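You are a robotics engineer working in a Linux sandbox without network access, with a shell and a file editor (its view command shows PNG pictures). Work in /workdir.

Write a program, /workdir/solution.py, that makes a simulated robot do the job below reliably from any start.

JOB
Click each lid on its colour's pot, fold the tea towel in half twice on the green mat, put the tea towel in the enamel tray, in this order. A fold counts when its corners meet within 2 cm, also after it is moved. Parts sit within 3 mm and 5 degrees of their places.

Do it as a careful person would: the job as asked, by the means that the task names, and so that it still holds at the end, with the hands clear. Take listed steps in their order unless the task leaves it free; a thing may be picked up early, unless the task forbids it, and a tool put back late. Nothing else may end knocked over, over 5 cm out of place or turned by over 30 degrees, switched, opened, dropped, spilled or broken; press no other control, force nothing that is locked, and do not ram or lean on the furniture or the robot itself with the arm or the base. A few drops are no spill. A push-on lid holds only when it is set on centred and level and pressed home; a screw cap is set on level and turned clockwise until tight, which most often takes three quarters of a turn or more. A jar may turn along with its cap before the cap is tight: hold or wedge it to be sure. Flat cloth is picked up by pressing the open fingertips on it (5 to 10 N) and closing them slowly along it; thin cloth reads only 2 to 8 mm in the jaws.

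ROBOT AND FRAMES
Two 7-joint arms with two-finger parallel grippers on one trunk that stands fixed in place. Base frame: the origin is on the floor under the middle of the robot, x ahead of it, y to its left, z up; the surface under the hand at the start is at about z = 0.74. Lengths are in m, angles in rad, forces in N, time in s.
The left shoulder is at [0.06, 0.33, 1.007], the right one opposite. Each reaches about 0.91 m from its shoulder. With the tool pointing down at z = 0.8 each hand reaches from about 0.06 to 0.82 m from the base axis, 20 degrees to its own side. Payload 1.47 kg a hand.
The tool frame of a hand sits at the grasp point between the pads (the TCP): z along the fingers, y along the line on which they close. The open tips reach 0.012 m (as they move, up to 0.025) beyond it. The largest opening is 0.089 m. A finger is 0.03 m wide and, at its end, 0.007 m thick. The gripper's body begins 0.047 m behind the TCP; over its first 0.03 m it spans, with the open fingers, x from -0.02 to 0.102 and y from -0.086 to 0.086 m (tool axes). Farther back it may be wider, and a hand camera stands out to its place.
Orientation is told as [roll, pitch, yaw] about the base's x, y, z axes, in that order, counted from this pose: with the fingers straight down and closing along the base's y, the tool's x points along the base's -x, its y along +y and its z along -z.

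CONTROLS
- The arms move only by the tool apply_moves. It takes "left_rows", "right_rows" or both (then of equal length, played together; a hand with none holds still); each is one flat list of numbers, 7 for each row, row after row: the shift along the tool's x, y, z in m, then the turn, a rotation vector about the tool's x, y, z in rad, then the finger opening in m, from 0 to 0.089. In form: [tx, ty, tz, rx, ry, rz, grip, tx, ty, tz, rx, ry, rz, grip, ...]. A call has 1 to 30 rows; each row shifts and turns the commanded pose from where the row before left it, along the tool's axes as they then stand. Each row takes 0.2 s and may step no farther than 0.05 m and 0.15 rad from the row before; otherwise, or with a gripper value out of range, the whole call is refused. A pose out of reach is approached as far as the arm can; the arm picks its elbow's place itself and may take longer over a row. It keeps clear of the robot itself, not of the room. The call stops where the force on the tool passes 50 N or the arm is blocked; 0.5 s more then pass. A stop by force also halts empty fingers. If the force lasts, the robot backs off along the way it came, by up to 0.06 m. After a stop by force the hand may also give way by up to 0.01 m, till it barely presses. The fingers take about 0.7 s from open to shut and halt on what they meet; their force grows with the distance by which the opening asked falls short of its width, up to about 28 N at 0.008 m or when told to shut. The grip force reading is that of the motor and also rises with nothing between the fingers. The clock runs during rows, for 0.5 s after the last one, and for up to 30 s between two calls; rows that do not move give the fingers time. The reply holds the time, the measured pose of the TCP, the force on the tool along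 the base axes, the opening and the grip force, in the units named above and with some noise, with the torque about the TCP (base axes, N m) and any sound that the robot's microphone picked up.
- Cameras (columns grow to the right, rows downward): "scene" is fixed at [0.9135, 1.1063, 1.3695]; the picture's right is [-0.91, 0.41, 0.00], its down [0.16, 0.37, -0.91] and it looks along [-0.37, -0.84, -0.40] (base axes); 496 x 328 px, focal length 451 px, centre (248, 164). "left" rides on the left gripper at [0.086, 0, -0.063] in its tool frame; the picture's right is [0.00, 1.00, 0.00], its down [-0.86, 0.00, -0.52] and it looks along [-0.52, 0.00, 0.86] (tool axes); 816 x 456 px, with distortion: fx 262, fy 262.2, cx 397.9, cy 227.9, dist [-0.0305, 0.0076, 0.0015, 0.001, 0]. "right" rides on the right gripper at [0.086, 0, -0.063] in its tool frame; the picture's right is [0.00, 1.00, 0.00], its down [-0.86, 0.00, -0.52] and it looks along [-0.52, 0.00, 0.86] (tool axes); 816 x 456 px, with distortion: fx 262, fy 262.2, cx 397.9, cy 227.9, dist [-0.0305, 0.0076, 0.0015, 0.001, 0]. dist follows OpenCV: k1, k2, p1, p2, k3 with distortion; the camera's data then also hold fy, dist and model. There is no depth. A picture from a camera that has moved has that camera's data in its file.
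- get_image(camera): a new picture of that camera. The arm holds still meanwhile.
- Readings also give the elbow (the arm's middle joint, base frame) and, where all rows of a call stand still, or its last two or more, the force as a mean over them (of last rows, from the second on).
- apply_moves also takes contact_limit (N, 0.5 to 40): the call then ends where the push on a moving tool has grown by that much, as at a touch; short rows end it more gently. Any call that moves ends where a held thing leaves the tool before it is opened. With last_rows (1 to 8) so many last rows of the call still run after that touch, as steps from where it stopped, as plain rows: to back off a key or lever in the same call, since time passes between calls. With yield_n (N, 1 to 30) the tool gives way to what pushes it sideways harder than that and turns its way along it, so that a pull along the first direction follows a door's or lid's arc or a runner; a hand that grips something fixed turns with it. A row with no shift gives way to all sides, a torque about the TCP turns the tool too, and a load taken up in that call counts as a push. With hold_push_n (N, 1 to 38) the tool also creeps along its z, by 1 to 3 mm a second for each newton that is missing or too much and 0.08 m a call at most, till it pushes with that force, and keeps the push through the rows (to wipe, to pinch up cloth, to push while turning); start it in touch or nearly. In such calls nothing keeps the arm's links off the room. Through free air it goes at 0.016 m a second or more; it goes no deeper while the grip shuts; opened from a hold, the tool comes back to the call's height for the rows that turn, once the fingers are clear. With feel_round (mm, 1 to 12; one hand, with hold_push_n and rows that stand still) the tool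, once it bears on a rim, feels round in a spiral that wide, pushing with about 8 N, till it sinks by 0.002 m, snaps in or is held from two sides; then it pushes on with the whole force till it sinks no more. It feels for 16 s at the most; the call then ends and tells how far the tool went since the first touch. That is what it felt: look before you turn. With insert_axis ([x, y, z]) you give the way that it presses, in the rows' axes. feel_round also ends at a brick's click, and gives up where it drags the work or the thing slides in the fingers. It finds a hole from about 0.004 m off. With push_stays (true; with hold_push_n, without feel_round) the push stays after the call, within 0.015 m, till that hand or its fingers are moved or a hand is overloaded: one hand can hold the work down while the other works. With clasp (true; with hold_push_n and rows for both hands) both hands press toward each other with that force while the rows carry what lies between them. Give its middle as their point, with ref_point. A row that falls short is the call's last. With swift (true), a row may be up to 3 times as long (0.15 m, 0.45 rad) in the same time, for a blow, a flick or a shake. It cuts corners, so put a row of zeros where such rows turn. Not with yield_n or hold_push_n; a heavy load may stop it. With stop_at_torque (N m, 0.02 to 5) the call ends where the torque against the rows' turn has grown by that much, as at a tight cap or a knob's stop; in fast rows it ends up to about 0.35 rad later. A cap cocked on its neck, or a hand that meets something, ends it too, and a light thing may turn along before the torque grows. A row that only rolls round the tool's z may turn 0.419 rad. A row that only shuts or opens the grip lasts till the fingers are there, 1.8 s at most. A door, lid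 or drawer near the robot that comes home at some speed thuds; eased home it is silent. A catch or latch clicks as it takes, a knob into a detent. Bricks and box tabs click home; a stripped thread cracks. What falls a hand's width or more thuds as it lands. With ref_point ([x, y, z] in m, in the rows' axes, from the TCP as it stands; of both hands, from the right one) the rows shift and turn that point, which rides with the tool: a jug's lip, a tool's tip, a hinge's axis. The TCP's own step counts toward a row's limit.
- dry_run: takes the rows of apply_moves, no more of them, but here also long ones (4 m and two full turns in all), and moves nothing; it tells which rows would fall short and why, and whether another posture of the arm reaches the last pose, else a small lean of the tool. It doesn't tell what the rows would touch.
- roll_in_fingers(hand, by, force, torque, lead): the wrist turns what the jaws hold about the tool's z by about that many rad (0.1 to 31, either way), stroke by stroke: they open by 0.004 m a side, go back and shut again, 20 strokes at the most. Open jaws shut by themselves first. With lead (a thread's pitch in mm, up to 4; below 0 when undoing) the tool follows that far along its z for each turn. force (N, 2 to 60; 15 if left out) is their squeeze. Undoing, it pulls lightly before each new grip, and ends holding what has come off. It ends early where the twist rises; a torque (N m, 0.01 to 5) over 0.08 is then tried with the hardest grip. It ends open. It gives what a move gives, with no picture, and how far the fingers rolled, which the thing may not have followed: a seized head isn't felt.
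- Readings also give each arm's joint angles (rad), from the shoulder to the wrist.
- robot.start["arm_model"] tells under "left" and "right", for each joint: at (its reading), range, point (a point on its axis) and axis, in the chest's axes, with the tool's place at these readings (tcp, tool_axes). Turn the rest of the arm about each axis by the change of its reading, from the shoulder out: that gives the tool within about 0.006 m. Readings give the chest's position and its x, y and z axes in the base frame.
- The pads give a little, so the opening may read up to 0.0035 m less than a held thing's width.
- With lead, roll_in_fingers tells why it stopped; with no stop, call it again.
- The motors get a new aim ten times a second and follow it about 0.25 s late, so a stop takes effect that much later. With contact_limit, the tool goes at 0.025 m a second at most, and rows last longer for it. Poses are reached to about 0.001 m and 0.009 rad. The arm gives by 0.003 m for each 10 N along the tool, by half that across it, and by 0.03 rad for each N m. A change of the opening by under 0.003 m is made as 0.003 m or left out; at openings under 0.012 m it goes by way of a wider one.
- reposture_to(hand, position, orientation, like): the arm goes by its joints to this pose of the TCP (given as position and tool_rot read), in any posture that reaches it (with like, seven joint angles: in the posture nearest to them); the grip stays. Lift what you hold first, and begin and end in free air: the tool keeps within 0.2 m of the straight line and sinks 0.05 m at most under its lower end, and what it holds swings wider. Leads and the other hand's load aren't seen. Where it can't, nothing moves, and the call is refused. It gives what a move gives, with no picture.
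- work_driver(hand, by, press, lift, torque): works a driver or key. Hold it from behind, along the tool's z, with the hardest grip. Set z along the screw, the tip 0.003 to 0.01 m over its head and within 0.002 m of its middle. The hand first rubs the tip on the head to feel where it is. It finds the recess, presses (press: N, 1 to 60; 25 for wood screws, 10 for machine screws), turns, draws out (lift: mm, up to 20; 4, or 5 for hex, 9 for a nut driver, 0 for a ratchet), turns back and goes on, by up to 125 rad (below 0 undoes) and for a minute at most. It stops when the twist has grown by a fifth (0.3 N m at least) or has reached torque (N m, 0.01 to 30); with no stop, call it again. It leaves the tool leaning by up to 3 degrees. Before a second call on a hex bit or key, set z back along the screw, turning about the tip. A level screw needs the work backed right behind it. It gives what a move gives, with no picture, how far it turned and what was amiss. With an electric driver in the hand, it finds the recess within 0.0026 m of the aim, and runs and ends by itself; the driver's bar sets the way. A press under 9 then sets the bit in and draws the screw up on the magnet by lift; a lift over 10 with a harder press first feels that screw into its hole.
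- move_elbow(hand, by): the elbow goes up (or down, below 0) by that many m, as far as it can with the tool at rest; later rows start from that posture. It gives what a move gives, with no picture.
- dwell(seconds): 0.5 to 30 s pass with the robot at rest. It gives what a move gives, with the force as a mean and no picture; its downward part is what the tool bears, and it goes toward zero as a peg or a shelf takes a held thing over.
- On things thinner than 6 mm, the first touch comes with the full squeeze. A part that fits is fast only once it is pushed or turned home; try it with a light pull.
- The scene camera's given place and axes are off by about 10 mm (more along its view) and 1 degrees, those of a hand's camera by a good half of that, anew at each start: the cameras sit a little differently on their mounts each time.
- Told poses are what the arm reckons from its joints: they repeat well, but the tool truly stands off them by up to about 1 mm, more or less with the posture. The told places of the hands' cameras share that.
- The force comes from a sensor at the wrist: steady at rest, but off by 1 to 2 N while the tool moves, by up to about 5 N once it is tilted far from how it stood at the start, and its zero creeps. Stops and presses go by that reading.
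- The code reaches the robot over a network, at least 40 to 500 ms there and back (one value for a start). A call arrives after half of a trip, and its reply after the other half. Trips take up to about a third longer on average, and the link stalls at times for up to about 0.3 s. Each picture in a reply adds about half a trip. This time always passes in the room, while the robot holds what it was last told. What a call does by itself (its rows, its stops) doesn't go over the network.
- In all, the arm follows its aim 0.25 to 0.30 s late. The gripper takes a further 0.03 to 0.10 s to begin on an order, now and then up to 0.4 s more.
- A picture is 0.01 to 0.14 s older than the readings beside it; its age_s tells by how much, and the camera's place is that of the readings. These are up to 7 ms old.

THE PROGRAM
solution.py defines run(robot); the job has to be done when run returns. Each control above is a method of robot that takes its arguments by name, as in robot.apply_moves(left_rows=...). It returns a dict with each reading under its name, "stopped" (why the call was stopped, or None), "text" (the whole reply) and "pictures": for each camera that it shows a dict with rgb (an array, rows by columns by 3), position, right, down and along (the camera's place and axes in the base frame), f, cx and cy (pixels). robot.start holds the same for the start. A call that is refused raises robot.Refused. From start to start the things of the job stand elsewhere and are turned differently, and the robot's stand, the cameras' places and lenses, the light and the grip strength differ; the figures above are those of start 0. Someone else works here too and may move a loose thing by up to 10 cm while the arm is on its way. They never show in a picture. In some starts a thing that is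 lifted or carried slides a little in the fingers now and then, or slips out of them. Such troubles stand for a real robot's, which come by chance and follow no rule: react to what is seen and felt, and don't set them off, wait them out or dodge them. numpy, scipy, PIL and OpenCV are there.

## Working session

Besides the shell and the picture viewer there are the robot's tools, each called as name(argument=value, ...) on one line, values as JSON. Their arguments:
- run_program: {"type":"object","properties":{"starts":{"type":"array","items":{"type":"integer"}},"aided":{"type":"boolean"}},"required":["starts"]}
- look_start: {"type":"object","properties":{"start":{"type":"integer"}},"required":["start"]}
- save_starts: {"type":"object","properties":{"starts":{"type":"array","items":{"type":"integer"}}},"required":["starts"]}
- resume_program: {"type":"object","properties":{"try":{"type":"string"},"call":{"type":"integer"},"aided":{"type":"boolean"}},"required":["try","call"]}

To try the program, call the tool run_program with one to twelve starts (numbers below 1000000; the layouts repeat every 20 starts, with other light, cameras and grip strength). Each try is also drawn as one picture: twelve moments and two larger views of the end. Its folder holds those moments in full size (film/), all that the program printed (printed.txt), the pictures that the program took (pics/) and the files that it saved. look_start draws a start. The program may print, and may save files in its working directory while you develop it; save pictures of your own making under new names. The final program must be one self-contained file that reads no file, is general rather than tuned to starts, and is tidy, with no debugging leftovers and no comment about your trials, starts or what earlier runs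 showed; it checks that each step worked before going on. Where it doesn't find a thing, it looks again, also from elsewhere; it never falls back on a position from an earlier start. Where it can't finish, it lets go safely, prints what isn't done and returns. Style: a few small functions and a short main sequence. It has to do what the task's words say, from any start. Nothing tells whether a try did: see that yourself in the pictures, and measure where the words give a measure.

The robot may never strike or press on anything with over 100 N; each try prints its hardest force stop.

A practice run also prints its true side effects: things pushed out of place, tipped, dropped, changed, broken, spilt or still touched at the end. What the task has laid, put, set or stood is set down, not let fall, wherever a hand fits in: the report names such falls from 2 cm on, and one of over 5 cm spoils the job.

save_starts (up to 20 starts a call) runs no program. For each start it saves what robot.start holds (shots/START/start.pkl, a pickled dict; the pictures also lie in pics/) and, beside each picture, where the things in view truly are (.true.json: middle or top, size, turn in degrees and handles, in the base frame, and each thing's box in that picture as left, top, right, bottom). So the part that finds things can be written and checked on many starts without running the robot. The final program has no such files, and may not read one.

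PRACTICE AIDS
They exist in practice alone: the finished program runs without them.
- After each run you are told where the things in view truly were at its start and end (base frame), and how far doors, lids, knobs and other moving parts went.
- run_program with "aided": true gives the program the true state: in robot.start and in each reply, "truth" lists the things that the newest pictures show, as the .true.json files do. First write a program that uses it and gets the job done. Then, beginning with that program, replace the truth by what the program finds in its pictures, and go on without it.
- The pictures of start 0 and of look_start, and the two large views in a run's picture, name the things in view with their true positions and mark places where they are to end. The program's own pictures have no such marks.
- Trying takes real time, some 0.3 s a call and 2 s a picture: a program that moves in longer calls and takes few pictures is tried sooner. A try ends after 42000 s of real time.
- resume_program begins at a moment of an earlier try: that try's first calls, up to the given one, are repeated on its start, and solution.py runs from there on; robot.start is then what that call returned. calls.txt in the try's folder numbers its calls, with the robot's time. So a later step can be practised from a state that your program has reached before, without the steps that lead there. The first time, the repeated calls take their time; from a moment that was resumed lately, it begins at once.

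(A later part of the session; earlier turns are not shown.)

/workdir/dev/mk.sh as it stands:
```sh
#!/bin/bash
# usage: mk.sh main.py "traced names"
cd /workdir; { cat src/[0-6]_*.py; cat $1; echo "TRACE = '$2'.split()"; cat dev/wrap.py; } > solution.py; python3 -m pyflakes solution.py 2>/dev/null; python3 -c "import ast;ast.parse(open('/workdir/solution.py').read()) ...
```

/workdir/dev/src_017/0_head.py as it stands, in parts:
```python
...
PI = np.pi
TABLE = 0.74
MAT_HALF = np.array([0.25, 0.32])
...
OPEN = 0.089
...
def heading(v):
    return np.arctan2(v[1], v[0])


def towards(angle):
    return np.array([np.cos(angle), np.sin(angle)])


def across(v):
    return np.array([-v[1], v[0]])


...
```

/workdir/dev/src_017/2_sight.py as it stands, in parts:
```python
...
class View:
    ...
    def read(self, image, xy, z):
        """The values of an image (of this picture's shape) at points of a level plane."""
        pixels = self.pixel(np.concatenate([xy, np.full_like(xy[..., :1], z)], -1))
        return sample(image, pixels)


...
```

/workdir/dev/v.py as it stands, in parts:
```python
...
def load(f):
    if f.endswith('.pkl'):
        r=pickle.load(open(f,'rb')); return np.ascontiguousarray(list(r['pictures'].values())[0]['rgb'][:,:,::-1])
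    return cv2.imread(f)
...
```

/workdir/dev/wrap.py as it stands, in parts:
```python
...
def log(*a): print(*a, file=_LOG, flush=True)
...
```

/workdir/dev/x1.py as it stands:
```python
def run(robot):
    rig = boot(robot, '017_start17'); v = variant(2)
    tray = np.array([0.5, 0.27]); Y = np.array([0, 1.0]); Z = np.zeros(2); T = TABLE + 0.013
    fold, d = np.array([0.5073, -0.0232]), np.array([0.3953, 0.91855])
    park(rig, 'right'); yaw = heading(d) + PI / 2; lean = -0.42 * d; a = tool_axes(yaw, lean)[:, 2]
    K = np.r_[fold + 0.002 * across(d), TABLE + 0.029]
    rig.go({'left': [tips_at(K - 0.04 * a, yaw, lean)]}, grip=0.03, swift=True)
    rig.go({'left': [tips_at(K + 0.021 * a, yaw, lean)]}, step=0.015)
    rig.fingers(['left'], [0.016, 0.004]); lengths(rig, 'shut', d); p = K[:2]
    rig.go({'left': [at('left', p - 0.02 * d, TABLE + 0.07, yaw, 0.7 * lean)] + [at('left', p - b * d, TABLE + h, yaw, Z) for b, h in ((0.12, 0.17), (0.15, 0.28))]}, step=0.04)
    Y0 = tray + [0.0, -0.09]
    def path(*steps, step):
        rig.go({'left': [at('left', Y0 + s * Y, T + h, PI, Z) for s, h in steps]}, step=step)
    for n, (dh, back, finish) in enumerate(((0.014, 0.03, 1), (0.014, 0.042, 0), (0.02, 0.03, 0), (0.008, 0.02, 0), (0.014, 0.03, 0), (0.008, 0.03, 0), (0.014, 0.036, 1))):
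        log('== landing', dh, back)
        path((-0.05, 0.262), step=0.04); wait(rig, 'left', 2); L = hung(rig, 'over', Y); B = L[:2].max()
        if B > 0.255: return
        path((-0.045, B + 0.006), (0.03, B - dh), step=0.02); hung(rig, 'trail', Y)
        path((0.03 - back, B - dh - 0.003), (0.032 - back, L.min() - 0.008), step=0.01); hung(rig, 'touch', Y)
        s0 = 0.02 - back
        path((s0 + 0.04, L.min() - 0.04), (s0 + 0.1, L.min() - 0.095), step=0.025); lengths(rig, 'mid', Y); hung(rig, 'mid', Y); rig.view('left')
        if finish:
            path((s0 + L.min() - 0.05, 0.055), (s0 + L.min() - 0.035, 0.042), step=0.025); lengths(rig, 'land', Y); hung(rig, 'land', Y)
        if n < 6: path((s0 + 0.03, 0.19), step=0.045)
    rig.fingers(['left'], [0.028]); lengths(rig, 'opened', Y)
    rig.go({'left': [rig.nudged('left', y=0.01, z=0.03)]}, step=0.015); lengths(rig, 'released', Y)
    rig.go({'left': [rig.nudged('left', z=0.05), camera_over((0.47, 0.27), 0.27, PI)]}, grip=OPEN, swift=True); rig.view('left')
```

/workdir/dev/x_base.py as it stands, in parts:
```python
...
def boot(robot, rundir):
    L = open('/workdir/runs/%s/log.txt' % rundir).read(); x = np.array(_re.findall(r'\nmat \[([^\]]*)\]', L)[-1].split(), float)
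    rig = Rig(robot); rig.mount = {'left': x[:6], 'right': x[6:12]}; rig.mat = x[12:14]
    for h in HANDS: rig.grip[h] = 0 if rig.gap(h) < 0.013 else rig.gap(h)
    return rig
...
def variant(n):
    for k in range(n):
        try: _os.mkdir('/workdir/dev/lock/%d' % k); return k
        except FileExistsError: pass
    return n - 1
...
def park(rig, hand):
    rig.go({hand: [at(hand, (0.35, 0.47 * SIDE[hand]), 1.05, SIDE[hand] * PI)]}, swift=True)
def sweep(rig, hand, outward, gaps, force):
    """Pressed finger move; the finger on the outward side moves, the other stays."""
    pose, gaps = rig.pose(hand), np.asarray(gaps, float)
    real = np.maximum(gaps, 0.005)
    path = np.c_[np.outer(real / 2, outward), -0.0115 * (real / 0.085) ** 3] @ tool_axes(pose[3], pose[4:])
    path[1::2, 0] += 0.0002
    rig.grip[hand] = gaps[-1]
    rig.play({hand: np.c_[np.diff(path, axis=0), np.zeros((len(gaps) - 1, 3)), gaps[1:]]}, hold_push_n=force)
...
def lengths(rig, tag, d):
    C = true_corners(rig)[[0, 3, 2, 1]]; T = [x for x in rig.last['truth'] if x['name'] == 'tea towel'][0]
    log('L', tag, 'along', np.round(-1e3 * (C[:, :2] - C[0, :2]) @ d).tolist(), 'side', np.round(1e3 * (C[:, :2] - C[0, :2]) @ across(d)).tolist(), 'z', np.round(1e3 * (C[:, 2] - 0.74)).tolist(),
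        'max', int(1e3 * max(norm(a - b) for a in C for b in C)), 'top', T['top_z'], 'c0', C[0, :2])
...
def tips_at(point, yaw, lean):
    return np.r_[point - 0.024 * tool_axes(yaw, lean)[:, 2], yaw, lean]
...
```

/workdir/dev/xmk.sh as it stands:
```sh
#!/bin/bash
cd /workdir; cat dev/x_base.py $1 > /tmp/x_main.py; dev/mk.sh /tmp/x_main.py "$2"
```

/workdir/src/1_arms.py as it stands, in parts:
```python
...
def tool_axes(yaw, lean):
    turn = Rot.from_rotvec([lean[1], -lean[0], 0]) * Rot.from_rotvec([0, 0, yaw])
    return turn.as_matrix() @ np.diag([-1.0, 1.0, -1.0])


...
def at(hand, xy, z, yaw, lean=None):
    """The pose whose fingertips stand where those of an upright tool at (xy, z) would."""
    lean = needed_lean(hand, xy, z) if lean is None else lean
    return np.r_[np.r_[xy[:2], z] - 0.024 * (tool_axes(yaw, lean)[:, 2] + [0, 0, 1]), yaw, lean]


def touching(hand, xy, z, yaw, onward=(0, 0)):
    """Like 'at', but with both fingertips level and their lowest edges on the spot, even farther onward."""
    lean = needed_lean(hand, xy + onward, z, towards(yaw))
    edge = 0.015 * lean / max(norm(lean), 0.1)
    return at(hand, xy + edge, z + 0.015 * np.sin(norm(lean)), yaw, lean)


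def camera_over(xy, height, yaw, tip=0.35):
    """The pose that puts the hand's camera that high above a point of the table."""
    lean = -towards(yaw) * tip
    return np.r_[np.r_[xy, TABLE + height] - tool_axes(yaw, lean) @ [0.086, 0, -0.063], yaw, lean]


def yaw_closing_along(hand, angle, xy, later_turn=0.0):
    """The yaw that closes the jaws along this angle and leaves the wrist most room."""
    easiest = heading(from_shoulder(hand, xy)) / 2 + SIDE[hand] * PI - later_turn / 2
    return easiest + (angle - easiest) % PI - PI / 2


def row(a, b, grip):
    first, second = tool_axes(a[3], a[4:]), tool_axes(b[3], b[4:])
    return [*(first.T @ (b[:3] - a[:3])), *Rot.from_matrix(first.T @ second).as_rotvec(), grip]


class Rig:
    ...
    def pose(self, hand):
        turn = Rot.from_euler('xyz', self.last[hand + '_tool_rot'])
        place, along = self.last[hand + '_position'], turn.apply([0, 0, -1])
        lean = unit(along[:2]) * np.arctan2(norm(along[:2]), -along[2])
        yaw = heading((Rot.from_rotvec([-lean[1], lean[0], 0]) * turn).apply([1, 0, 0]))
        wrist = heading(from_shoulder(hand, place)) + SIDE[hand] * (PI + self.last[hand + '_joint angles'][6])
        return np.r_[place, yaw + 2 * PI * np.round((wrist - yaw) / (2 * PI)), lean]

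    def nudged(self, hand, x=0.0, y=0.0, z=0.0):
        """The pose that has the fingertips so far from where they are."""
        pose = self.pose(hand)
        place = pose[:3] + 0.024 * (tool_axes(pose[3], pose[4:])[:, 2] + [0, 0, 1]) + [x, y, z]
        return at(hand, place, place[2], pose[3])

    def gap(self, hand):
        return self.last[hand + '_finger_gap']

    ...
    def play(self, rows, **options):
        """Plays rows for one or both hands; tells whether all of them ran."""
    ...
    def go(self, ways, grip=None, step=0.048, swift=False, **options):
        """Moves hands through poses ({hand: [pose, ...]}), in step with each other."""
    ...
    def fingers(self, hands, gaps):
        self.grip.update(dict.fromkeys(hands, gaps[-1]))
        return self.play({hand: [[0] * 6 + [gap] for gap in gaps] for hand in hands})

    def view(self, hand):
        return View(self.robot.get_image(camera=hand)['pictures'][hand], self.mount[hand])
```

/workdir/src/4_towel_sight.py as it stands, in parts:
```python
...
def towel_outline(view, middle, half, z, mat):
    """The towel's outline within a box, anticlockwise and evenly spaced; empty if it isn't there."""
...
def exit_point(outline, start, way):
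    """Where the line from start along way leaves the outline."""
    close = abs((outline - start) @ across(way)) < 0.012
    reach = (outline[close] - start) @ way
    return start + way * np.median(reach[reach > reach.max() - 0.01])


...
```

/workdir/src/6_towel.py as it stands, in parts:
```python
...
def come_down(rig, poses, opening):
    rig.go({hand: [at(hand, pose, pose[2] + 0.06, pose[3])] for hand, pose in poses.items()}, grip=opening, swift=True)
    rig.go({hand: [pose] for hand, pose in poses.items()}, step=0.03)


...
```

```bash
cd /workdir; grep -E '^(L|H|==|Trace|  File)|#[45] ' runs/054_start17/log.txt | cut -c1-170
```

```text
  #4 t=236.4 real 64 l [0.5063, -0.0221, 0.7718] [0.42, 0.0, 2.74] F[-0.1, 0.7, 1.2] gap 0.0053 4.6   D[3, 12, 23, 13, 12, 25] Z[1, 6, 4, 2]
L shut along [0.0, 3.0, -9.0, -22.0] side [0.0, -1.0, -8.0, -7.0] z [1.0, 2.0, 4.0, 6.0] max 25 top 0.771 c0 [ 0.352 -0.181]
  #5 t=238.7 real 26 l [0.4588, -0.1325, 0.9108] [-0.0, 0.0, 2.74] F[0.2, -0.3, -0.1] gap 0.0032 0.2  stopped in row 6 (left hand): the held thing left the tool; the comm
== landing 0.014 0.03
H over below [274.0, 273.0, 271.0, 269.0] ahead [-311.0, -313.0, -306.0, -293.0] side [148.0, 148.0, 134.0, 132.0] max 25
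```

```bash
cd /workdir; cut -c1-420 runs/054_start17/log.txt; ls runs/054_start17/film; cat runs/054_start17/calls.txt | tail -9 | cut -c1-200
```

```text
  #1 t=223.9 real 5 r [0.3501, -0.4692, 1.0514] [-0.01, 0.01, -3.14] F[-0.4, 0.1, 0.2] gap 0.0888 0.1   D[3, 9, 15, 9, 9, 17] Z[1, 5, 4, 2]
  #2 t=226.4 real 7 l [0.5166, 0.0037, 0.8274] [0.42, 0.0, 2.74] F[-0.1, 0.4, -0.1] gap 0.0300 0.0   D[3, 9, 15, 9, 9, 17] Z[1, 5, 4, 2]
  #3 t=229.2 real 17 l [0.5062, -0.022, 0.7717] [0.42, -0.0, 2.74] F[0.0, 0.5, 0.1] gap 0.0300 0.0   D[3, 10, 15, 9, 9, 17] Z[1, 5, 4, 2]
  #4 t=236.4 real 64 l [0.5063, -0.0221, 0.7718] [0.42, 0.0, 2.74] F[-0.1, 0.7, 1.2] gap 0.0053 4.6   D[3, 12, 23, 13, 12, 25] Z[1, 6, 4, 2]
L shut along [0.0, 3.0, -9.0, -22.0] side [0.0, -1.0, -8.0, -7.0] z [1.0, 2.0, 4.0, 6.0] max 25 top 0.771 c0 [ 0.352 -0.181]
  #5 t=238.7 real 26 l [0.4588, -0.1325, 0.9108] [-0.0, 0.0, 2.74] F[0.2, -0.3, -0.1] gap 0.0032 0.2  stopped in row 6 (left hand): the held thing left the tool; the commanded pose is now the measured one D[2, 13, 24, 14, 14, 25] Z[1, 6, 4, 2]
== landing 0.014 0.03
  #6 t=241.4 real 9 l [0.4991, 0.1298, 1.0142] [0.0, 0.0, 3.14] F[0.0, -0.3, -0.1] gap 0.0032 0.0   D[2, 13, 24, 14, 14, 25] Z[1, 6, 4, 2]
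  #7 t=242.7 real 4 l [0.4995, 0.1298, 1.0148] [0.0, 0.0, 3.14] F[0.1, -0.3, 0.2] gap 0.0032 0.0   D[2, 13, 24, 14, 14, 25] Z[1, 6, 4, 2]
H over below [274.0, 273.0, 271.0, 269.0] ahead [-311.0, -313.0, -306.0, -293.0] side [148.0, 148.0, 134.0, 132.0] max 25
00_219s.png
01_219s.png
02_219s.png
03_236s.png
04_236s.png
05_236s.png
06_236s.png
07_236s.png
08_236s.png
09_243s.png
10_243s.png
11_243s.png
91 219.4 s apply_moves
92 222.3 s apply_moves
93 223.9 s apply_moves
94 226.4 s apply_moves
95 229.2 s apply_moves
96 236.4 s apply_moves
97 238.7 s apply_moves
98 241.4 s apply_moves
99 242.7 s apply_moves
```

View /workdir/runs/054_start17/film.png

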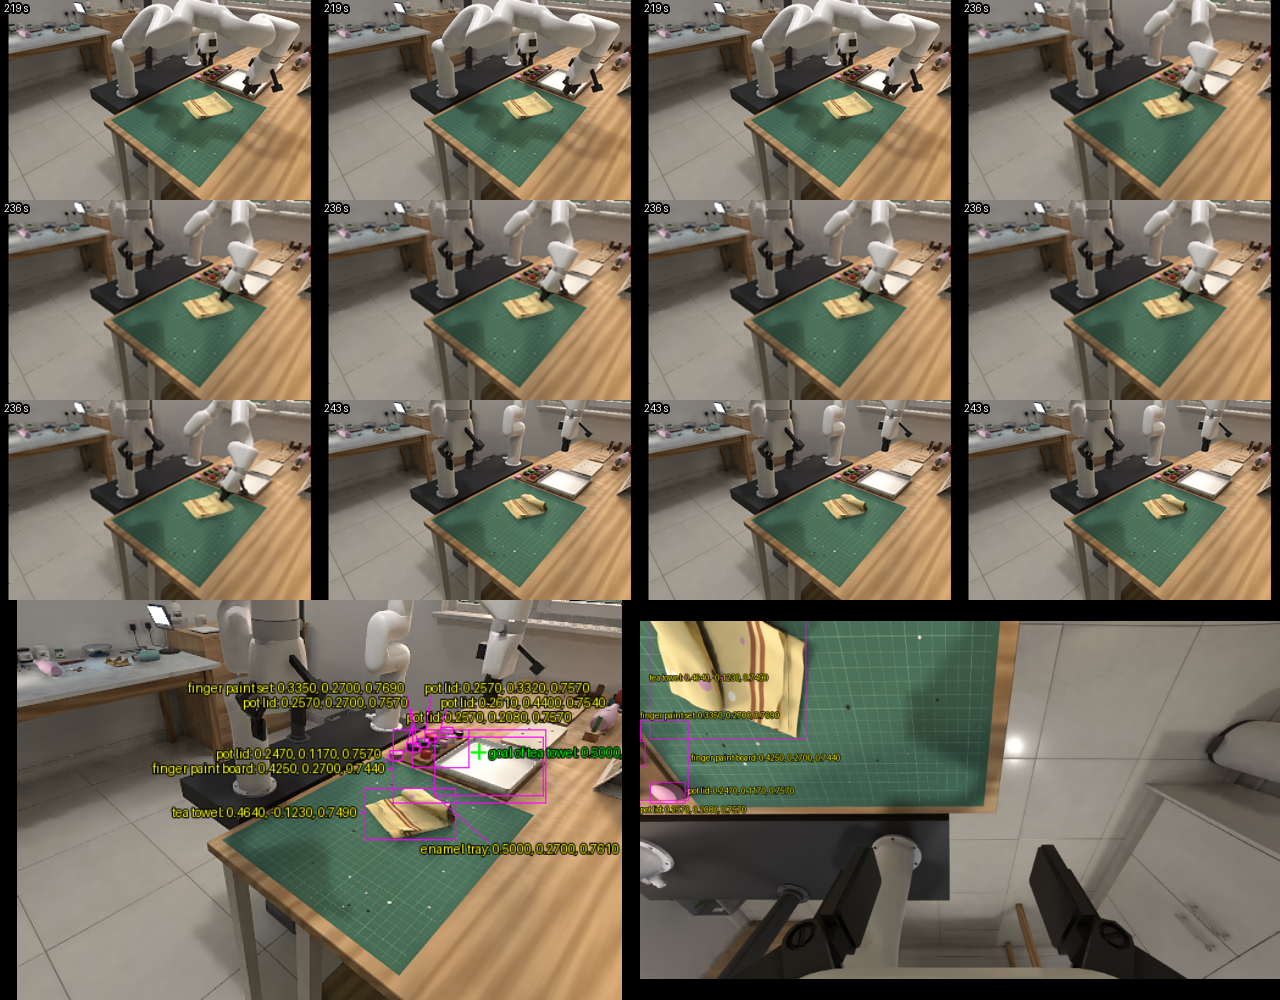

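```bash
cd /workdir; rm -rf dev/lock/*; sed -i 's/fold + 0.002 \* across(d)/fold + 0.014 * across(d)/; s/\[0.016, 0.004\]); lengths/[0.016, 0.006]); lengths/; s/Y0 = tray + \[0.0, -0.09\]/Y0 = tray + [-0.014, -0.09]/' dev/x1.py; dev/xmk.sh dev/x1.py ""
```

```text
(no output)
```

resume_program(try="044_start17", call=92, aided=true)

```text
start 17: the program ran to its end; ended at 243 s after 7 calls; force stops 0; side effects: none; picture: runs/055_start17/film.png
truly, at the start (base frame, m): pot lid middle [0.257, 0.208, 0.757], turned -90.0 degrees; pot lid middle [0.261, 0.44, 0.754], turned -105.0 degrees; pot lid middle [0.247, 0.117, 0.757], turned 129.0 degrees; pot lid middle [0.257, 0.27, 0.757], turned -90.0 degrees; pot lid middle [0.257, 0.332, 0.757], turned -90.0 degrees; tea towel middle [0.331, -0.399, 0.759], its own corners [[0.323, -0.362, 0.741], [0.451, -0.472, 0.743], [0.372, -0.424, 0.793], [0.21, -0.346, 0.741]], 25% lying open; green mat top [0.45, -0.22, 0.74], turned 90.0 degrees; enamel tray top [0.5, 0.27, 0.753], turned -90.0 degrees; drying rack middle [0.53, 0.615, 0.754], turned -90.0 degrees; enamel tray middle [0.5, 0.27, 0.761], turned -90.0 degrees
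truly, at the end (base frame, m): pot lid middle [0.257, 0.208, 0.757], turned -90.0 degrees; pot lid middle [0.261, 0.44, 0.754], turned -105.0 degrees; pot lid middle [0.247, 0.117, 0.757], turned 129.0 degrees; pot lid middle [0.257, 0.27, 0.757], turned -90.0 degrees; pot lid middle [0.257, 0.332, 0.757], turned -90.0 degrees; tea towel middle [0.463, -0.126, 0.747], its own corners [[0.352, -0.181, 0.741], [0.366, -0.164, 0.746], [0.362, -0.178, 0.744], [0.352, -0.184, 0.742]], 21% lying open; green mat top [0.45, -0.22, 0.74], turned 90.0 degrees; enamel tray top [0.5, 0.27, 0.753], turned -90.0 degrees; enamel tray middle [0.5, 0.27, 0.761], turned -90.0 degrees; finger paint board middle [0.425, 0.27, 0.744], turned -90.0 degrees; finger paint set middle [0.335, 0.27, 0.769], turned -90.0 degrees
```

```bash
cd /workdir; grep -E '^(L|H|==|Trace|  File)|#[45] ' runs/055_start17/log.txt | cut -c1-170
```

```text
  #4 t=234.9 real 98 l [0.4937, -0.0168, 0.7722] [0.41, 0.01, 2.74] F[0.0, 0.4, 0.4] gap 0.0065 1.9   D[3, 13, 22, 12, 11, 24] Z[1, 6, 4, 2]
L shut along [0.0, 3.0, -8.0, -21.0] side [0.0, -1.0, -8.0, -6.0] z [1.0, 2.0, 4.0, 6.0] max 24 top 0.77 c0 [ 0.352 -0.181]
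  #5 t=238.3 real 43 l [0.4353, -0.1537, 1.0198] [0.0, -0.0, 2.73] F[-0.1, -0.3, 0.2] gap 0.0060 0.0   D[3, 14, 22, 11, 10, 24] Z[1, 6, 4, 2]
== landing 0.014 0.03
H over below [275.0, 274.0, 272.0, 270.0] ahead [-310.0, -314.0, -308.0, -294.0] side [134.0, 134.0, 124.0, 120.0] max 24
```

```bash
cd /workdir; rm -rf dev/lock/*; python3 - <<'EOF'
s=open('/workdir/dev/x1.py').read()
a=s.index("    rig.go({'left': [tips_at(K + 0.021"); b=s.index("    Y0 = tray")
s=s[:a]+'''    rig.go({'left': [tips_at(K + 0.019 * a, yaw, lean)]}, step=0.015)
    poses = [rig.pose('left')] + [tips_at(K - 0.003 * d + depth * tool_axes(yaw, -l * d)[:, 2], yaw, -l * d) for l, depth in ((0.36, 0.02), (0.3, 0.021), (0.24, 0.0225), (0.18, 0.024), (0.12, 0.025), (0.06, 0.026), (0.06, 0.026))]
    gaps = [0.026, 0.026, 0.02, 0.02, 0.014, 0.014, 0.014]
    rig.play({'left': [row(p, q, g) for p, q, g in zip(poses, poses[1:], gaps)]}); lengths(rig, 'narrow', d); rig.view('left')
    rig.fingers(['left'], [0.004]); lengths(rig, 'shut', d); rig.view('left'); p = K[:2]
    rig.go({'left': [at('left', p - 0.02 * d, TABLE + 0.075, yaw, Z)]}, step=0.03)
    rig.fingers(['left'], [0]); lengths(rig, 'squeezed', d); rig.view('left')
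    rig.go({'left': [at('left', p - b * d, TABLE + h, yaw, Z) for b, h in ((0.12, 0.17), (0.15, 0.28))]}, step=0.04)
'''+s[b:]
s=s.replace('fold + 0.014 * across(d)','fold + 0.01 * across(d)').replace('[-0.014, -0.09]','[-0.01, -0.09]')
open('/workdir/dev/x1.py','w').write(s)
EOF
dev/xmk.sh dev/x1.py ""
```

```text
(no output)
```

resume_program(try="044_start17", call=92, aided=true)

```text
start 17: the program crashed; ended at 228 s after 3 calls; force stops 0; side effects: paint towel is still touched; picture: runs/056_start17/film.png
truly, at the start (base frame, m): pot lid middle [0.257, 0.208, 0.757], turned -90.0 degrees; pot lid middle [0.261, 0.44, 0.754], turned -105.0 degrees; pot lid middle [0.247, 0.117, 0.757], turned 129.0 degrees; pot lid middle [0.257, 0.27, 0.757], turned -90.0 degrees; pot lid middle [0.257, 0.332, 0.757], turned -90.0 degrees; tea towel middle [0.331, -0.399, 0.759], its own corners [[0.323, -0.362, 0.741], [0.451, -0.472, 0.743], [0.372, -0.424, 0.793], [0.21, -0.346, 0.741]], 25% lying open; green mat top [0.45, -0.22, 0.74], turned 90.0 degrees; enamel tray top [0.5, 0.27, 0.753], turned -90.0 degrees; drying rack middle [0.53, 0.615, 0.754], turned -90.0 degrees; enamel tray middle [0.5, 0.27, 0.761], turned -90.0 degrees
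truly, at the end (base frame, m): pot lid middle [0.257, 0.208, 0.757], turned -90.0 degrees; pot lid middle [0.261, 0.44, 0.754], turned -105.0 degrees; pot lid middle [0.247, 0.117, 0.757], turned 129.0 degrees; pot lid middle [0.257, 0.27, 0.757], turned -90.0 degrees; pot lid middle [0.257, 0.332, 0.757], turned -90.0 degrees; tea towel middle [0.467, -0.116, 0.745], its own corners [[0.352, -0.181, 0.741], [0.364, -0.172, 0.745], [0.361, -0.181, 0.744], [0.352, -0.184, 0.742]], 26% lying open; green mat top [0.45, -0.22, 0.74], turned 90.0 degrees; enamel tray top [0.5, 0.27, 0.753], turned -90.0 degrees; enamel tray middle [0.5, 0.27, 0.761], turned -90.0 degrees; finger paint board middle [0.425, 0.27, 0.744], turned -90.0 degrees; finger paint set middle [0.335, 0.27, 0.769], turned -90.0 degrees
Traceback (most recent call last):
  File "solution.py", line 888, in run
    try: _run(_Proxy(robot))
         ~~~~^^^^^^^^^^^^^^^
  File "solution.py", line 814, in run
    poses = [rig.pose('left')] + [tips_at(K - 0.003 * d + depth * tool_axes(yaw, -l * d)[:, 2], yaw, -l * d) for l, depth in ((0.36, 0.02), (0.3, 0.021), (0.24, 0.0225), (0.18, 0.024), (0.12, 0.025), (0.06, 0.026), (0.06, 0.026))]
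                                          ~~^~~~~~~~~~~
ValueError: operands could not be broadcast together with shapes (3,) (2,)
```

```bash
cd /workdir; grep -E '^(L|H|==|Trace|  File)|#([4-9]|1[01]) t' runs/056_start17/log.txt | cut -c1-170
```

```text
Traceback (most recent call last):
  File "solution.py", line 888, in run
  File "solution.py", line 814, in run
```

```bash
cd /workdir; rm -rf dev/lock/*; sed -i 's/tips_at(K - 0.003 \* d + depth/tips_at(K - 0.003 * np.r_[d, 0] + depth/' dev/x1.py; dev/xmk.sh dev/x1.py ""; cat > dev/fake.py <<'EOF'
"""A kinematic stand-in for the robot, to catch slips in the code before a real run."""
import sys, pickle, glob, numpy as np, os
from scipy.spatial.transform import Rotation as Rot
class Refused(Exception): pass
class Fake:
    Refused = Refused
    def __init__(s, shot):
        s.start = pickle.load(open('/workdir/shots/17/start.pkl', 'rb')); s.shot = pickle.load(open(shot, 'rb')); s.start['truth'] = s.shot['truth']
        s.state = dict(s.start); s.t = 0
    def get_image(s, camera):
        return dict(s.shot, pictures={camera: list(s.shot['pictures'].values())[0]})
    def dry_run(s, **kw): return dict(text='every row is in reach')
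    def dwell(s, seconds): return s.apply_moves()
    def apply_moves(s, **kw):
        F = np.diag([-1.0, 1, -1]); st = dict(s.state)
        n = {len(kw[k]) for k in kw if k.endswith('_rows') and k != 'last_rows'}; assert len(n) <= 1
        for h in ('left', 'right'):
            rows = np.reshape(kw.get(h + '_rows', []), (-1, 7)); assert len(rows) <= 30
            p = np.array(st[h + '_position']); R = Rot.from_euler('xyz', st[h + '_tool_rot']).as_matrix() @ F; q = list(st[h + '_joint angles'])
            for r in rows:
                k = 3 if kw.get('swift') else 1
                assert np.linalg.norm(r[:3]) <= 0.05 * k and np.linalg.norm(r[3:6]) <= 0.15 * k and 0 <= r[6] <= 0.089, r
                side = 1 if h == 'left' else -1; a = np.arctan2(p[1] - 0.33 * side, p[0] - 0.06)
                p = p + R @ r[:3]; R = R @ Rot.from_rotvec(r[3:6]).as_matrix(); q[6] += side * (-r[5] - np.arctan2(p[1] - 0.33 * side, p[0] - 0.06) + a)
                st[h + '_finger_gap'] = max(r[6], 0.004)
            if abs(q[6]) > 3.05: print('WRIST', h, q[6])
            s.t += 0.2 * len(rows)
            st[h + '_position'] = p.round(4).tolist(); st[h + '_tool_rot'] = Rot.from_matrix(R @ F).as_euler('xyz').tolist(); st[h + '_joint angles'] = q; st[h + '_mean force'] = [0, 0, 0]
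        st.update(stopped=None, text='', time_s=s.t); s.state = st
        return st
os.makedirs('/tmp/fake', exist_ok=True); os.chdir('/tmp/fake')
import runpy
runpy.run_path('/workdir/solution.py')['run'](Fake(sys.argv[1] if len(sys.argv) > 1 else '/workdir/runs/053_start17/shot001_right.pkl'))
print('fake run ended')
EOF
python3 dev/fake.py; rm -rf dev/lock/*
```

```text
fake run ended
```

resume_program(try="044_start17", call=92, aided=true)

```text
start 17: the program ran to its end; ended at 339 s after 65 calls; force stops 0; side effects: none; picture: runs/057_start17/film.png
truly, at the start (base frame, m): pot lid middle [0.257, 0.208, 0.757], turned -90.0 degrees; pot lid middle [0.261, 0.44, 0.754], turned -105.0 degrees; pot lid middle [0.247, 0.117, 0.757], turned 129.0 degrees; pot lid middle [0.257, 0.27, 0.757], turned -90.0 degrees; pot lid middle [0.257, 0.332, 0.757], turned -90.0 degrees; tea towel middle [0.331, -0.399, 0.759], its own corners [[0.323, -0.362, 0.741], [0.451, -0.472, 0.743], [0.372, -0.424, 0.793], [0.21, -0.346, 0.741]], 25% lying open; green mat top [0.45, -0.22, 0.74], turned 90.0 degrees; enamel tray top [0.5, 0.27, 0.753], turned -90.0 degrees; drying rack middle [0.53, 0.615, 0.754], turned -90.0 degrees; enamel tray middle [0.5, 0.27, 0.761], turned -90.0 degrees
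truly, at the end (base frame, m): pot lid middle [0.257, 0.208, 0.757], turned -90.0 degrees; pot lid middle [0.261, 0.44, 0.754], turned -105.0 degrees; pot lid middle [0.247, 0.117, 0.757], turned 129.0 degrees; pot lid middle [0.257, 0.27, 0.757], turned -90.0 degrees; pot lid middle [0.257, 0.332, 0.757], turned -90.0 degrees; tea towel middle [0.502, 0.253, 0.763], its own corners [[0.422, 0.237, 0.754], [0.427, 0.166, 0.754], [0.434, 0.2, 0.754], [0.446, 0.201, 0.754]], 22% lying open; green mat top [0.45, -0.22, 0.74], turned 90.0 degrees; enamel tray top [0.5, 0.27, 0.753], turned -90.0 degrees; finger paint set middle [0.335, 0.27, 0.769], turned -90.0 degrees; finger paint board middle [0.425, 0.27, 0.744], turned -90.0 degrees; enamel tray middle [0.5, 0.27, 0.761], turned -90.0 degrees; drying rack middle [0.53, 0.615, 0.754], turned -90.0 degrees
```

```bash
cd /workdir; grep -E '^(L|H|==|Trace|  File)|#([4-9]|1[01]) t' runs/057_start17/log.txt | cut -c1-170
```

```text
  #4 t=230.6 real 31 l [0.4971, -0.0242, 0.7701] [0.06, 0.01, 2.73] F[-1.2, -0.6, 5.0] gap 0.0108 3.3   D[2, 14, 23, 12, 12, 25] Z[1, 6, 4, 2]
L narrow along [0.0, 2.0, -8.0, -22.0] side [0.0, -1.0, -9.0, -7.0] z [1.0, 2.0, 4.0, 6.0] max 25 top 0.769 c0 [ 0.352 -0.18 ]
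  #6 t=232.7 real 18 l [0.498, -0.0237, 0.7707] [0.06, 0.01, 2.74] F[-0.7, -0.7, 5.8] gap 0.0040 5.7   D[2, 18, 28, 14, 13, 30] Z[1, 5, 4, 2]
L shut along [0.0, 2.0, -9.0, -28.0] side [0.0, -1.0, -9.0, -7.0] z [1.0, 2.0, 4.0, 5.0] max 30 top 0.772 c0 [ 0.353 -0.177]
  #8 t=234.8 real 20 l [0.4895, -0.0349, 0.8107] [-0.01, -0.0, 2.74] F[0.3, 0.0, -0.1] gap 0.0036 4.5   D[3, 18, 28, 14, 14, 30] Z[1, 5, 4, 2]
  #9 t=240.8 real 56 l [0.4895, -0.0354, 0.811] [-0.0, -0.0, 2.74] F[-0.1, -0.3, -0.3] gap 0.0036 4.7   D[3, 18, 28, 14, 14, 30] Z[1, 5, 4, 2]
L squeezed along [0.0, 2.0, -10.0, -28.0] side [0.0, -2.0, -10.0, -7.0] z [1.0, 2.0, 4.0, 5.0] max 30 top 0.81 c0 [ 0.353 -0.177]
  #11 t=243.9 real 19 l [0.44, -0.1569, 1.0198] [0.0, -0.0, 2.74] F[0.3, -0.1, -0.7] gap 0.0036 4.5   D[29, 20, 42, 33, 27, 53] Z[45, 82, 62, 30]
== landing 0.014 0.03
H over below [236.0, 251.0, 220.0, 199.0] ahead [21.0, -12.0, -1.0, -4.0] side [56.0, 46.0, 53.0, 51.0] max 52
H trail below [225.0, 235.0, 215.0, 195.0] ahead [62.0, 2.0, 31.0, 29.0] side [60.0, 50.0, 55.0, 53.0] max 61
H touch below [178.0, 188.0, 188.0, 188.0] ahead [53.0, -30.0, -11.0, -37.0] side [56.0, 36.0, 56.0, 59.0] max 90
L mid along [0.0, 91.0, 72.0, 115.0] side [0.0, -26.0, -5.0, 1.0] z [14.0, 14.0, 14.0, 14.0] max 115 top 0.856 c0 [0.427 0.247]
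H mid below [103.0, 103.0, 103.0, 103.0] ahead [-23.0, -114.0, -95.0, -138.0] side [63.0, 37.0, 58.0, 64.0] max 115
L land along [0.0, 105.0, 84.0, 102.0] side [0.0, -19.0, 1.0, 4.0] z [14.0, 14.0, 14.0, 21.0] max 106 top 0.794 c0 [0.433 0.278]
H land below [41.0, 41.0, 41.0, 34.0] ahead [-56.0, -161.0, -140.0, -158.0] side [56.0, 37.0, 57.0, 60.0] max 106
== landing 0.014 0.042
H over below [232.0, 249.0, 217.0, 198.0] ahead [13.0, -1.0, 1.0, -10.0] side [68.0, 49.0, 56.0, 52.0] max 51
H trail below [234.0, 234.0, 219.0, 198.0] ahead [20.0, -31.0, -0.0, -6.0] side [57.0, 50.0, 48.0, 49.0] max 51
H touch below [188.0, 188.0, 186.0, 188.0] ahead [64.0, -32.0, 2.0, -28.0] side [44.0, 38.0, 51.0, 55.0] max 96
L mid along [0.0, 107.0, 78.0, 119.0] side [0.0, -3.0, 17.0, 21.0] z [19.0, 14.0, 15.0, 14.0] max 120 top 0.856 c0 [0.45  0.248]
H mid below [98.0, 103.0, 102.0, 103.0] ahead [-11.0, -118.0, -89.0, -130.0] side [40.0, 37.0, 57.0, 61.0] max 120
== landing 0.02 0.03
H over below [232.0, 244.0, 219.0, 199.0] ahead [29.0, 1.0, -1.0, -7.0] side [54.0, 40.0, 49.0, 49.0] max 49
H trail below [223.0, 223.0, 214.0, 195.0] ahead [52.0, -21.0, 12.0, 2.0] side [63.0, 52.0, 57.0, 61.0] max 73
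H touch below [190.0, 190.0, 188.0, 190.0] ahead [54.0, -21.0, 5.0, -19.0] side [74.0, 45.0, 50.0, 58.0] max 80
L mid along [0.0, 76.0, 77.0, 120.0] side [0.0, -22.0, -9.0, -11.0] z [14.0, 14.0, 16.0, 14.0] max 120 top 0.855 c0 [0.42  0.248]
H mid below [102.0, 102.0, 100.0, 102.0] ahead [-22.0, -98.0, -99.0, -142.0] side [70.0, 48.0, 61.0, 59.0] max 120
== landing 0.008 0.02
H over below [230.0, 249.0, 217.0, 199.0] ahead [40.0, 15.0, 13.0, 2.0] side [56.0, 44.0, 50.0, 49.0] max 51
H trail below [232.0, 240.0, 218.0, 200.0] ahead [41.0, -18.0, 6.0, -3.0] side [44.0, 48.0, 46.0, 47.0] max 59
H touch below [190.0, 190.0, 188.0, 190.0] ahead [47.0, -17.0, 2.0, -21.0] side [49.0, 44.0, 48.0, 51.0] max 68
L mid along [0.0, 72.0, 58.0, 83.0] side [0.0, -10.0, 2.0, -5.0] z [14.0, 14.0, 14.0, 14.0] max 83 top 0.855 c0 [0.436 0.245]
H mid below [103.0, 103.0, 103.0, 103.0] ahead [-36.0, -108.0, -94.0, -119.0] side [53.0, 43.0, 55.0, 48.0] max 83
== landing 0.014 0.03
H over below [230.0, 250.0, 218.0, 197.0] ahead [39.0, 14.0, 12.0, 2.0] side [60.0, 44.0, 48.0, 47.0] max 54
H trail below [232.0, 235.0, 220.0, 197.0] ahead [35.0, -24.0, 2.0, -2.0] side [47.0, 49.0, 46.0, 44.0] max 59
H touch below [187.0, 187.0, 185.0, 187.0] ahead [40.0, -29.0, -3.0, -26.0] side [58.0, 41.0, 50.0, 54.0] max 71
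L mid along [0.0, 69.0, 48.0, 73.0] side [0.0, -18.0, -5.0, -6.0] z [14.0, 14.0, 14.0, 14.0] max 73 top 0.854 c0 [0.431 0.223]
H mid below [101.0, 101.0, 101.0, 101.0] ahead [-48.0, -117.0, -96.0, -121.0] side [59.0, 41.0, 54.0, 53.0] max 73
== landing 0.008 0.03
H over below [229.0, 250.0, 218.0, 196.0] ahead [30.0, 6.0, 5.0, -5.0] side [64.0, 46.0, 48.0, 48.0] max 54
H trail below [231.0, 242.0, 218.0, 196.0] ahead [26.0, -14.0, 4.0, -5.0] side [61.0, 51.0, 48.0, 48.0] max 48
H touch below [186.0, 186.0, 186.0, 186.0] ahead [37.0, 8.0, -1.0, -23.0] side [63.0, 45.0, 47.0, 52.0] max 61
L mid along [0.0, 34.0, 57.0, 80.0] side [0.0, -18.0, -4.0, -6.0] z [14.0, 14.0, 14.0, 14.0] max 80 top 0.853 c0 [0.429 0.227]
H mid below [100.0, 100.0, 100.0, 100.0] ahead [-45.0, -79.0, -102.0, -125.0] side [61.0, 43.0, 57.0, 55.0] max 80
== landing 0.014 0.036
H over below [229.0, 249.0, 217.0, 195.0] ahead [30.0, 2.0, 4.0, -5.0] side [62.0, 46.0, 48.0, 49.0] max 54
H trail below [230.0, 235.0, 217.0, 197.0] ahead [43.0, -18.0, 7.0, -0.0] side [49.0, 51.0, 44.0, 51.0] max 61
H touch below [186.0, 186.0, 186.0, 186.0] ahead [40.0, 14.0, 3.0, -21.0] side [66.0, 44.0, 49.0, 56.0] max 61
L mid along [0.0, 45.0, 48.0, 75.0] side [0.0, -22.0, -10.0, -6.0] z [14.0, 14.0, 14.0, 14.0] max 75 top 0.852 c0 [0.424 0.224]
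H mid below [99.0, 99.0, 99.0, 99.0] ahead [-40.0, -85.0, -88.0, -115.0] side [66.0, 44.0, 56.0, 60.0] max 75
L land along [0.0, 36.0, 37.0, 71.0] side [0.0, -25.0, -12.0, -5.0] z [14.0, 14.0, 14.0, 14.0] max 71 top 0.794 c0 [0.422 0.237]
H land below [41.0, 41.0, 41.0, 41.0] ahead [-87.0, -123.0, -124.0, -158.0] side [67.0, 42.0, 55.0, 62.0] max 71
L opened along [0.0, 36.0, 37.0, 71.0] side [0.0, -24.0, -12.0, -5.0] z [14.0, 14.0, 14.0, 14.0] max 71 top 0.788 c0 [0.422 0.237]
L released along [0.0, 36.0, 37.0, 71.0] side [0.0, -24.0, -12.0, -5.0] z [14.0, 14.0, 14.0, 14.0] max 71 top 0.788 c0 [0.422 0.237]
```

```bash
cd /workdir; rm -rf dev/lock/*; cat > dev/x1.py <<'EOF'
def run(robot):
    rig = boot(robot, '017_start17'); v = variant(2)
    tray = np.array([0.5, 0.27]); Y = np.array([0, 1.0]); Z = np.zeros(2); T = TABLE + 0.013
    view = rig.view('right'); outline = towel_outline(view, rig.mat, MAT_HALF + 0.1, TABLE + 0.006, rig.mat)
    end, d = np.array([0.4256, -0.213]), np.array([0.3953, 0.91855]); out = -across(d)
    edge = exit_point(outline, end + 0.085 * d, out); log('edge', edge); lengths(rig, 'start', d)
    park(rig, 'right'); turn = PI / 2 - heading(out)
    O, depth = 0.076, 0.068
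    yaw = yaw_closing_along('left', heading(out), edge, turn)
    come_down(rig, {'left': touching('left', edge + (O / 2 - depth) * out, TABLE + 0.032, yaw)}, O); rig.view('left')
    sweep(rig, 'left', out, [O] * 4 + list(np.linspace(O, 0.018, 12)[1:]) + [0.018], 7); lengths(rig, 'swept', d); rig.view('left')
    rig.go({'left': [rig.pose('left') + [0, 0, 0.003, 0, 0, 0]]})
    rig.fingers(['left'], [0.006]); lengths(rig, 'shut', d); rig.view('left')
    if not 0.0065 < rig.gap('left') < 0.0125: return
    p = rig.pose('left')[:2]; h0 = heading(out); R = 0.075; centre = p + R * across(out)
    arc = [(centre - R * across(towards(h0 + a)), yaw + a) for a in np.linspace(0, turn, 6)[1:]]
    rig.go({'left': [at('left', p + 0.01 * out, TABLE + 0.05, yaw)] + [at('left', xy, TABLE + 0.06, w) for xy, w in arc]}, step=0.025); lengths(rig, 'turned', -np.array([1.0, 0])); rig.view('left')
    X = np.array([-1.0, 0]); w = yaw + turn; x = tray[0] + 0.0175
    if rig.gap('left') < 0.006: return
    for k, (y, h) in enumerate(((-0.2, 0.085), (-0.1, 0.085), (0.0, 0.07), (0.045, 0.048))):
        rig.go({'left': [at('left', (x, tray[1] + y), TABLE + h, w)]}, step=0.025); lengths(rig, 'way%d' % k, X)
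    rig.view('left')
    rig.go({'left': [at('left', (x, tray[1] + 0.045), T + 0.032, w)]}, step=0.01)
    sweep(rig, 'left', Y, [0.006] * 3 + list(np.linspace(0.014, 0.07, 10)) + [0.07], 4); lengths(rig, 'stroked', X)
    rig.go({'left': [rig.pose('left') + [0, 0, 0.04, 0, 0, 0]]}); lengths(rig, 'off', X)
    rig.go({'left': [rig.nudged('left', z=0.05), camera_over((0.47, 0.27), 0.27, PI)]}, grip=OPEN, swift=True); rig.view('left')
EOF
dev/xmk.sh dev/x1.py ""; sed -i 's/max(r\[6\], 0.004)/max(r[6], float(os.environ.get("GAP", 0.004)))/' dev/fake.py; GAP=0.008 python3 dev/fake.py; cut -c1-120 /tmp/fake/log.txt | grep -v '^L' | tail -22; rm -rf dev/lock/*
```

```text
fake run ended
edge [ 0.53163985 -0.16609768]
  #2 t=1.8 real 0 r [0.35, -0.47, 1.05] [0.0, 0.0, 3.14] F[0.0, 0.0, 0.0] gap 0.0888 0.0   D[3, 9, 15, 9, 9, 17] Z[1, 5,
  #3 t=4.6 real 0 l [0.5041, -0.1542, 0.832] [0.0, 0.0, 1.16] F[0.0, 0.0, 0.0] gap 0.0760 0.0   D[3, 9, 15, 9, 9, 17] Z[
  #4 t=5.2 real 0 l [0.5041, -0.1542, 0.772] [0.0, 0.0, 1.16] F[0.0, 0.0, 0.0] gap 0.0760 0.0   D[3, 9, 15, 9, 9, 17] Z[
  #5 shot002_left [[0.352, -0.181, 0.741], [0.364, -0.172, 0.745], [0.361, -0.181, 0.744], [0.352, -0.184, 0.742]] open 
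  #6 t=8.2 real 0 l [0.4774, -0.1429, 0.7801] [0.0, 0.0, 1.16] F[0.0, 0.0, 0.0] gap 0.0180 0.0 {'hold_push_n': 7}  D[3, 
  #7 shot003_left [[0.352, -0.181, 0.741], [0.364, -0.172, 0.745], [0.361, -0.181, 0.744], [0.352, -0.184, 0.742]] open 
  #8 t=8.4 real 0 l [0.4774, -0.1429, 0.7831] [0.0, 0.0, 1.16] F[0.0, 0.0, 0.0] gap 0.0180 0.0   D[3, 9, 15, 9, 9, 17] Z
  #9 t=8.6 real 0 l [0.4774, -0.1429, 0.7831] [0.0, 0.0, 1.16] F[0.0, 0.0, 0.0] gap 0.0080 0.0   D[3, 9, 15, 9, 9, 17] Z
  #10 shot004_left [[0.352, -0.181, 0.741], [0.364, -0.172, 0.745], [0.361, -0.181, 0.744], [0.352, -0.184, 0.742]] open
  #11 t=11.8 real 0 l [0.582, -0.074, 0.8] [0.0, 0.0, 3.14] F[0.0, 0.0, 0.0] gap 0.0080 0.0   D[3, 9, 15, 9, 9, 17] Z[1,
  #12 shot005_left [[0.352, -0.181, 0.741], [0.364, -0.172, 0.745], [0.361, -0.181, 0.744], [0.352, -0.184, 0.742]] open
  #13 t=13.2 real 0 l [0.5175, 0.07, 0.825] [0.0, 0.0, 3.14] F[0.0, 0.0, 0.0] gap 0.0080 0.0   D[3, 9, 15, 9, 9, 17] Z[1
  #14 t=14.2 real 0 l [0.5175, 0.17, 0.825] [0.0, 0.0, 3.14] F[0.0, 0.0, 0.0] gap 0.0080 0.0   D[3, 9, 15, 9, 9, 17] Z[1
  #15 t=15.2 real 0 l [0.5175, 0.27, 0.81] [0.0, 0.0, 3.14] F[0.0, 0.0, 0.0] gap 0.0080 0.0   D[3, 9, 15, 9, 9, 17] Z[1,
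  #16 t=15.8 real 0 l [0.5175, 0.315, 0.788] [0.0, 0.0, 3.14] F[0.0, 0.0, 0.0] gap 0.0080 0.0   D[3, 9, 15, 9, 9, 17] Z[
  #17 shot006_left [[0.352, -0.181, 0.741], [0.364, -0.172, 0.745], [0.361, -0.181, 0.744], [0.352, -0.184, 0.742]] open
  #18 t=16.0 real 0 l [0.5175, 0.315, 0.785] [0.0, 0.0, 3.14] F[0.0, 0.0, 0.0] gap 0.0080 0.0   D[3, 9, 15, 9, 9, 17] Z[
  #19 t=18.6 real 0 l [0.5177, 0.347, 0.7786] [0.0, 0.0, 3.14] F[0.0, 0.0, 0.0] gap 0.0700 0.0 {'hold_push_n': 4}  D[3, 
  #20 t=18.8 real 0 l [0.5177, 0.347, 0.8186] [0.0, 0.0, 3.14] F[0.0, 0.0, 0.0] gap 0.0700 0.0   D[3, 9, 15, 9, 9, 17] Z
  #21 t=19.4 real 0 l [0.4108, 0.27, 0.9213] [0.0, 0.35, 3.14] F[0.0, 0.0, 0.0] gap 0.0890 0.0   D[3, 9, 15, 9, 9, 17] Z
  #22 shot007_left [[0.352, -0.181, 0.741], [0.364, -0.172, 0.745], [0.361, -0.181, 0.744], [0.352, -0.184, 0.742]] open
```

resume_program(try="044_start17", call=92, aided=true)

```text
start 17: the program ran to its end; ended at 261 s after 22 calls; force stops 0; side effects: none; picture: runs/058_start17/film.png
truly, at the start (base frame, m): pot lid middle [0.257, 0.208, 0.757], turned -90.0 degrees; pot lid middle [0.261, 0.44, 0.754], turned -105.0 degrees; pot lid middle [0.247, 0.117, 0.757], turned 129.0 degrees; pot lid middle [0.257, 0.27, 0.757], turned -90.0 degrees; pot lid middle [0.257, 0.332, 0.757], turned -90.0 degrees; tea towel middle [0.331, -0.399, 0.759], its own corners [[0.323, -0.362, 0.741], [0.451, -0.472, 0.743], [0.372, -0.424, 0.793], [0.21, -0.346, 0.741]], 25% lying open; green mat top [0.45, -0.22, 0.74], turned 90.0 degrees; enamel tray top [0.5, 0.27, 0.753], turned -90.0 degrees; drying rack middle [0.53, 0.615, 0.754], turned -90.0 degrees; enamel tray middle [0.5, 0.27, 0.761], turned -90.0 degrees
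truly, at the end (base frame, m): pot lid middle [0.257, 0.209, 0.757], turned -90.0 degrees; pot lid middle [0.261, 0.44, 0.754], turned -105.0 degrees; pot lid middle [0.247, 0.117, 0.757], turned 129.0 degrees; pot lid middle [0.257, 0.27, 0.757], turned -90.0 degrees; pot lid middle [0.257, 0.332, 0.757], turned -90.0 degrees; tea towel middle [0.491, 0.206, 0.759], its own corners [[0.429, 0.023, 0.741], [0.595, 0.229, 0.756], [0.603, 0.226, 0.754], [0.431, 0.022, 0.742]], 38% lying open; green mat top [0.45, -0.22, 0.74], turned 90.0 degrees; enamel tray top [0.5, 0.27, 0.753], turned -90.0 degrees; finger paint set middle [0.335, 0.27, 0.769], turned -90.0 degrees; finger paint board middle [0.425, 0.27, 0.744], turned -90.0 degrees; enamel tray middle [0.5, 0.27, 0.761], turned -90.0 degrees; drying rack middle [0.53, 0.615, 0.754], turned -90.0 degrees
```

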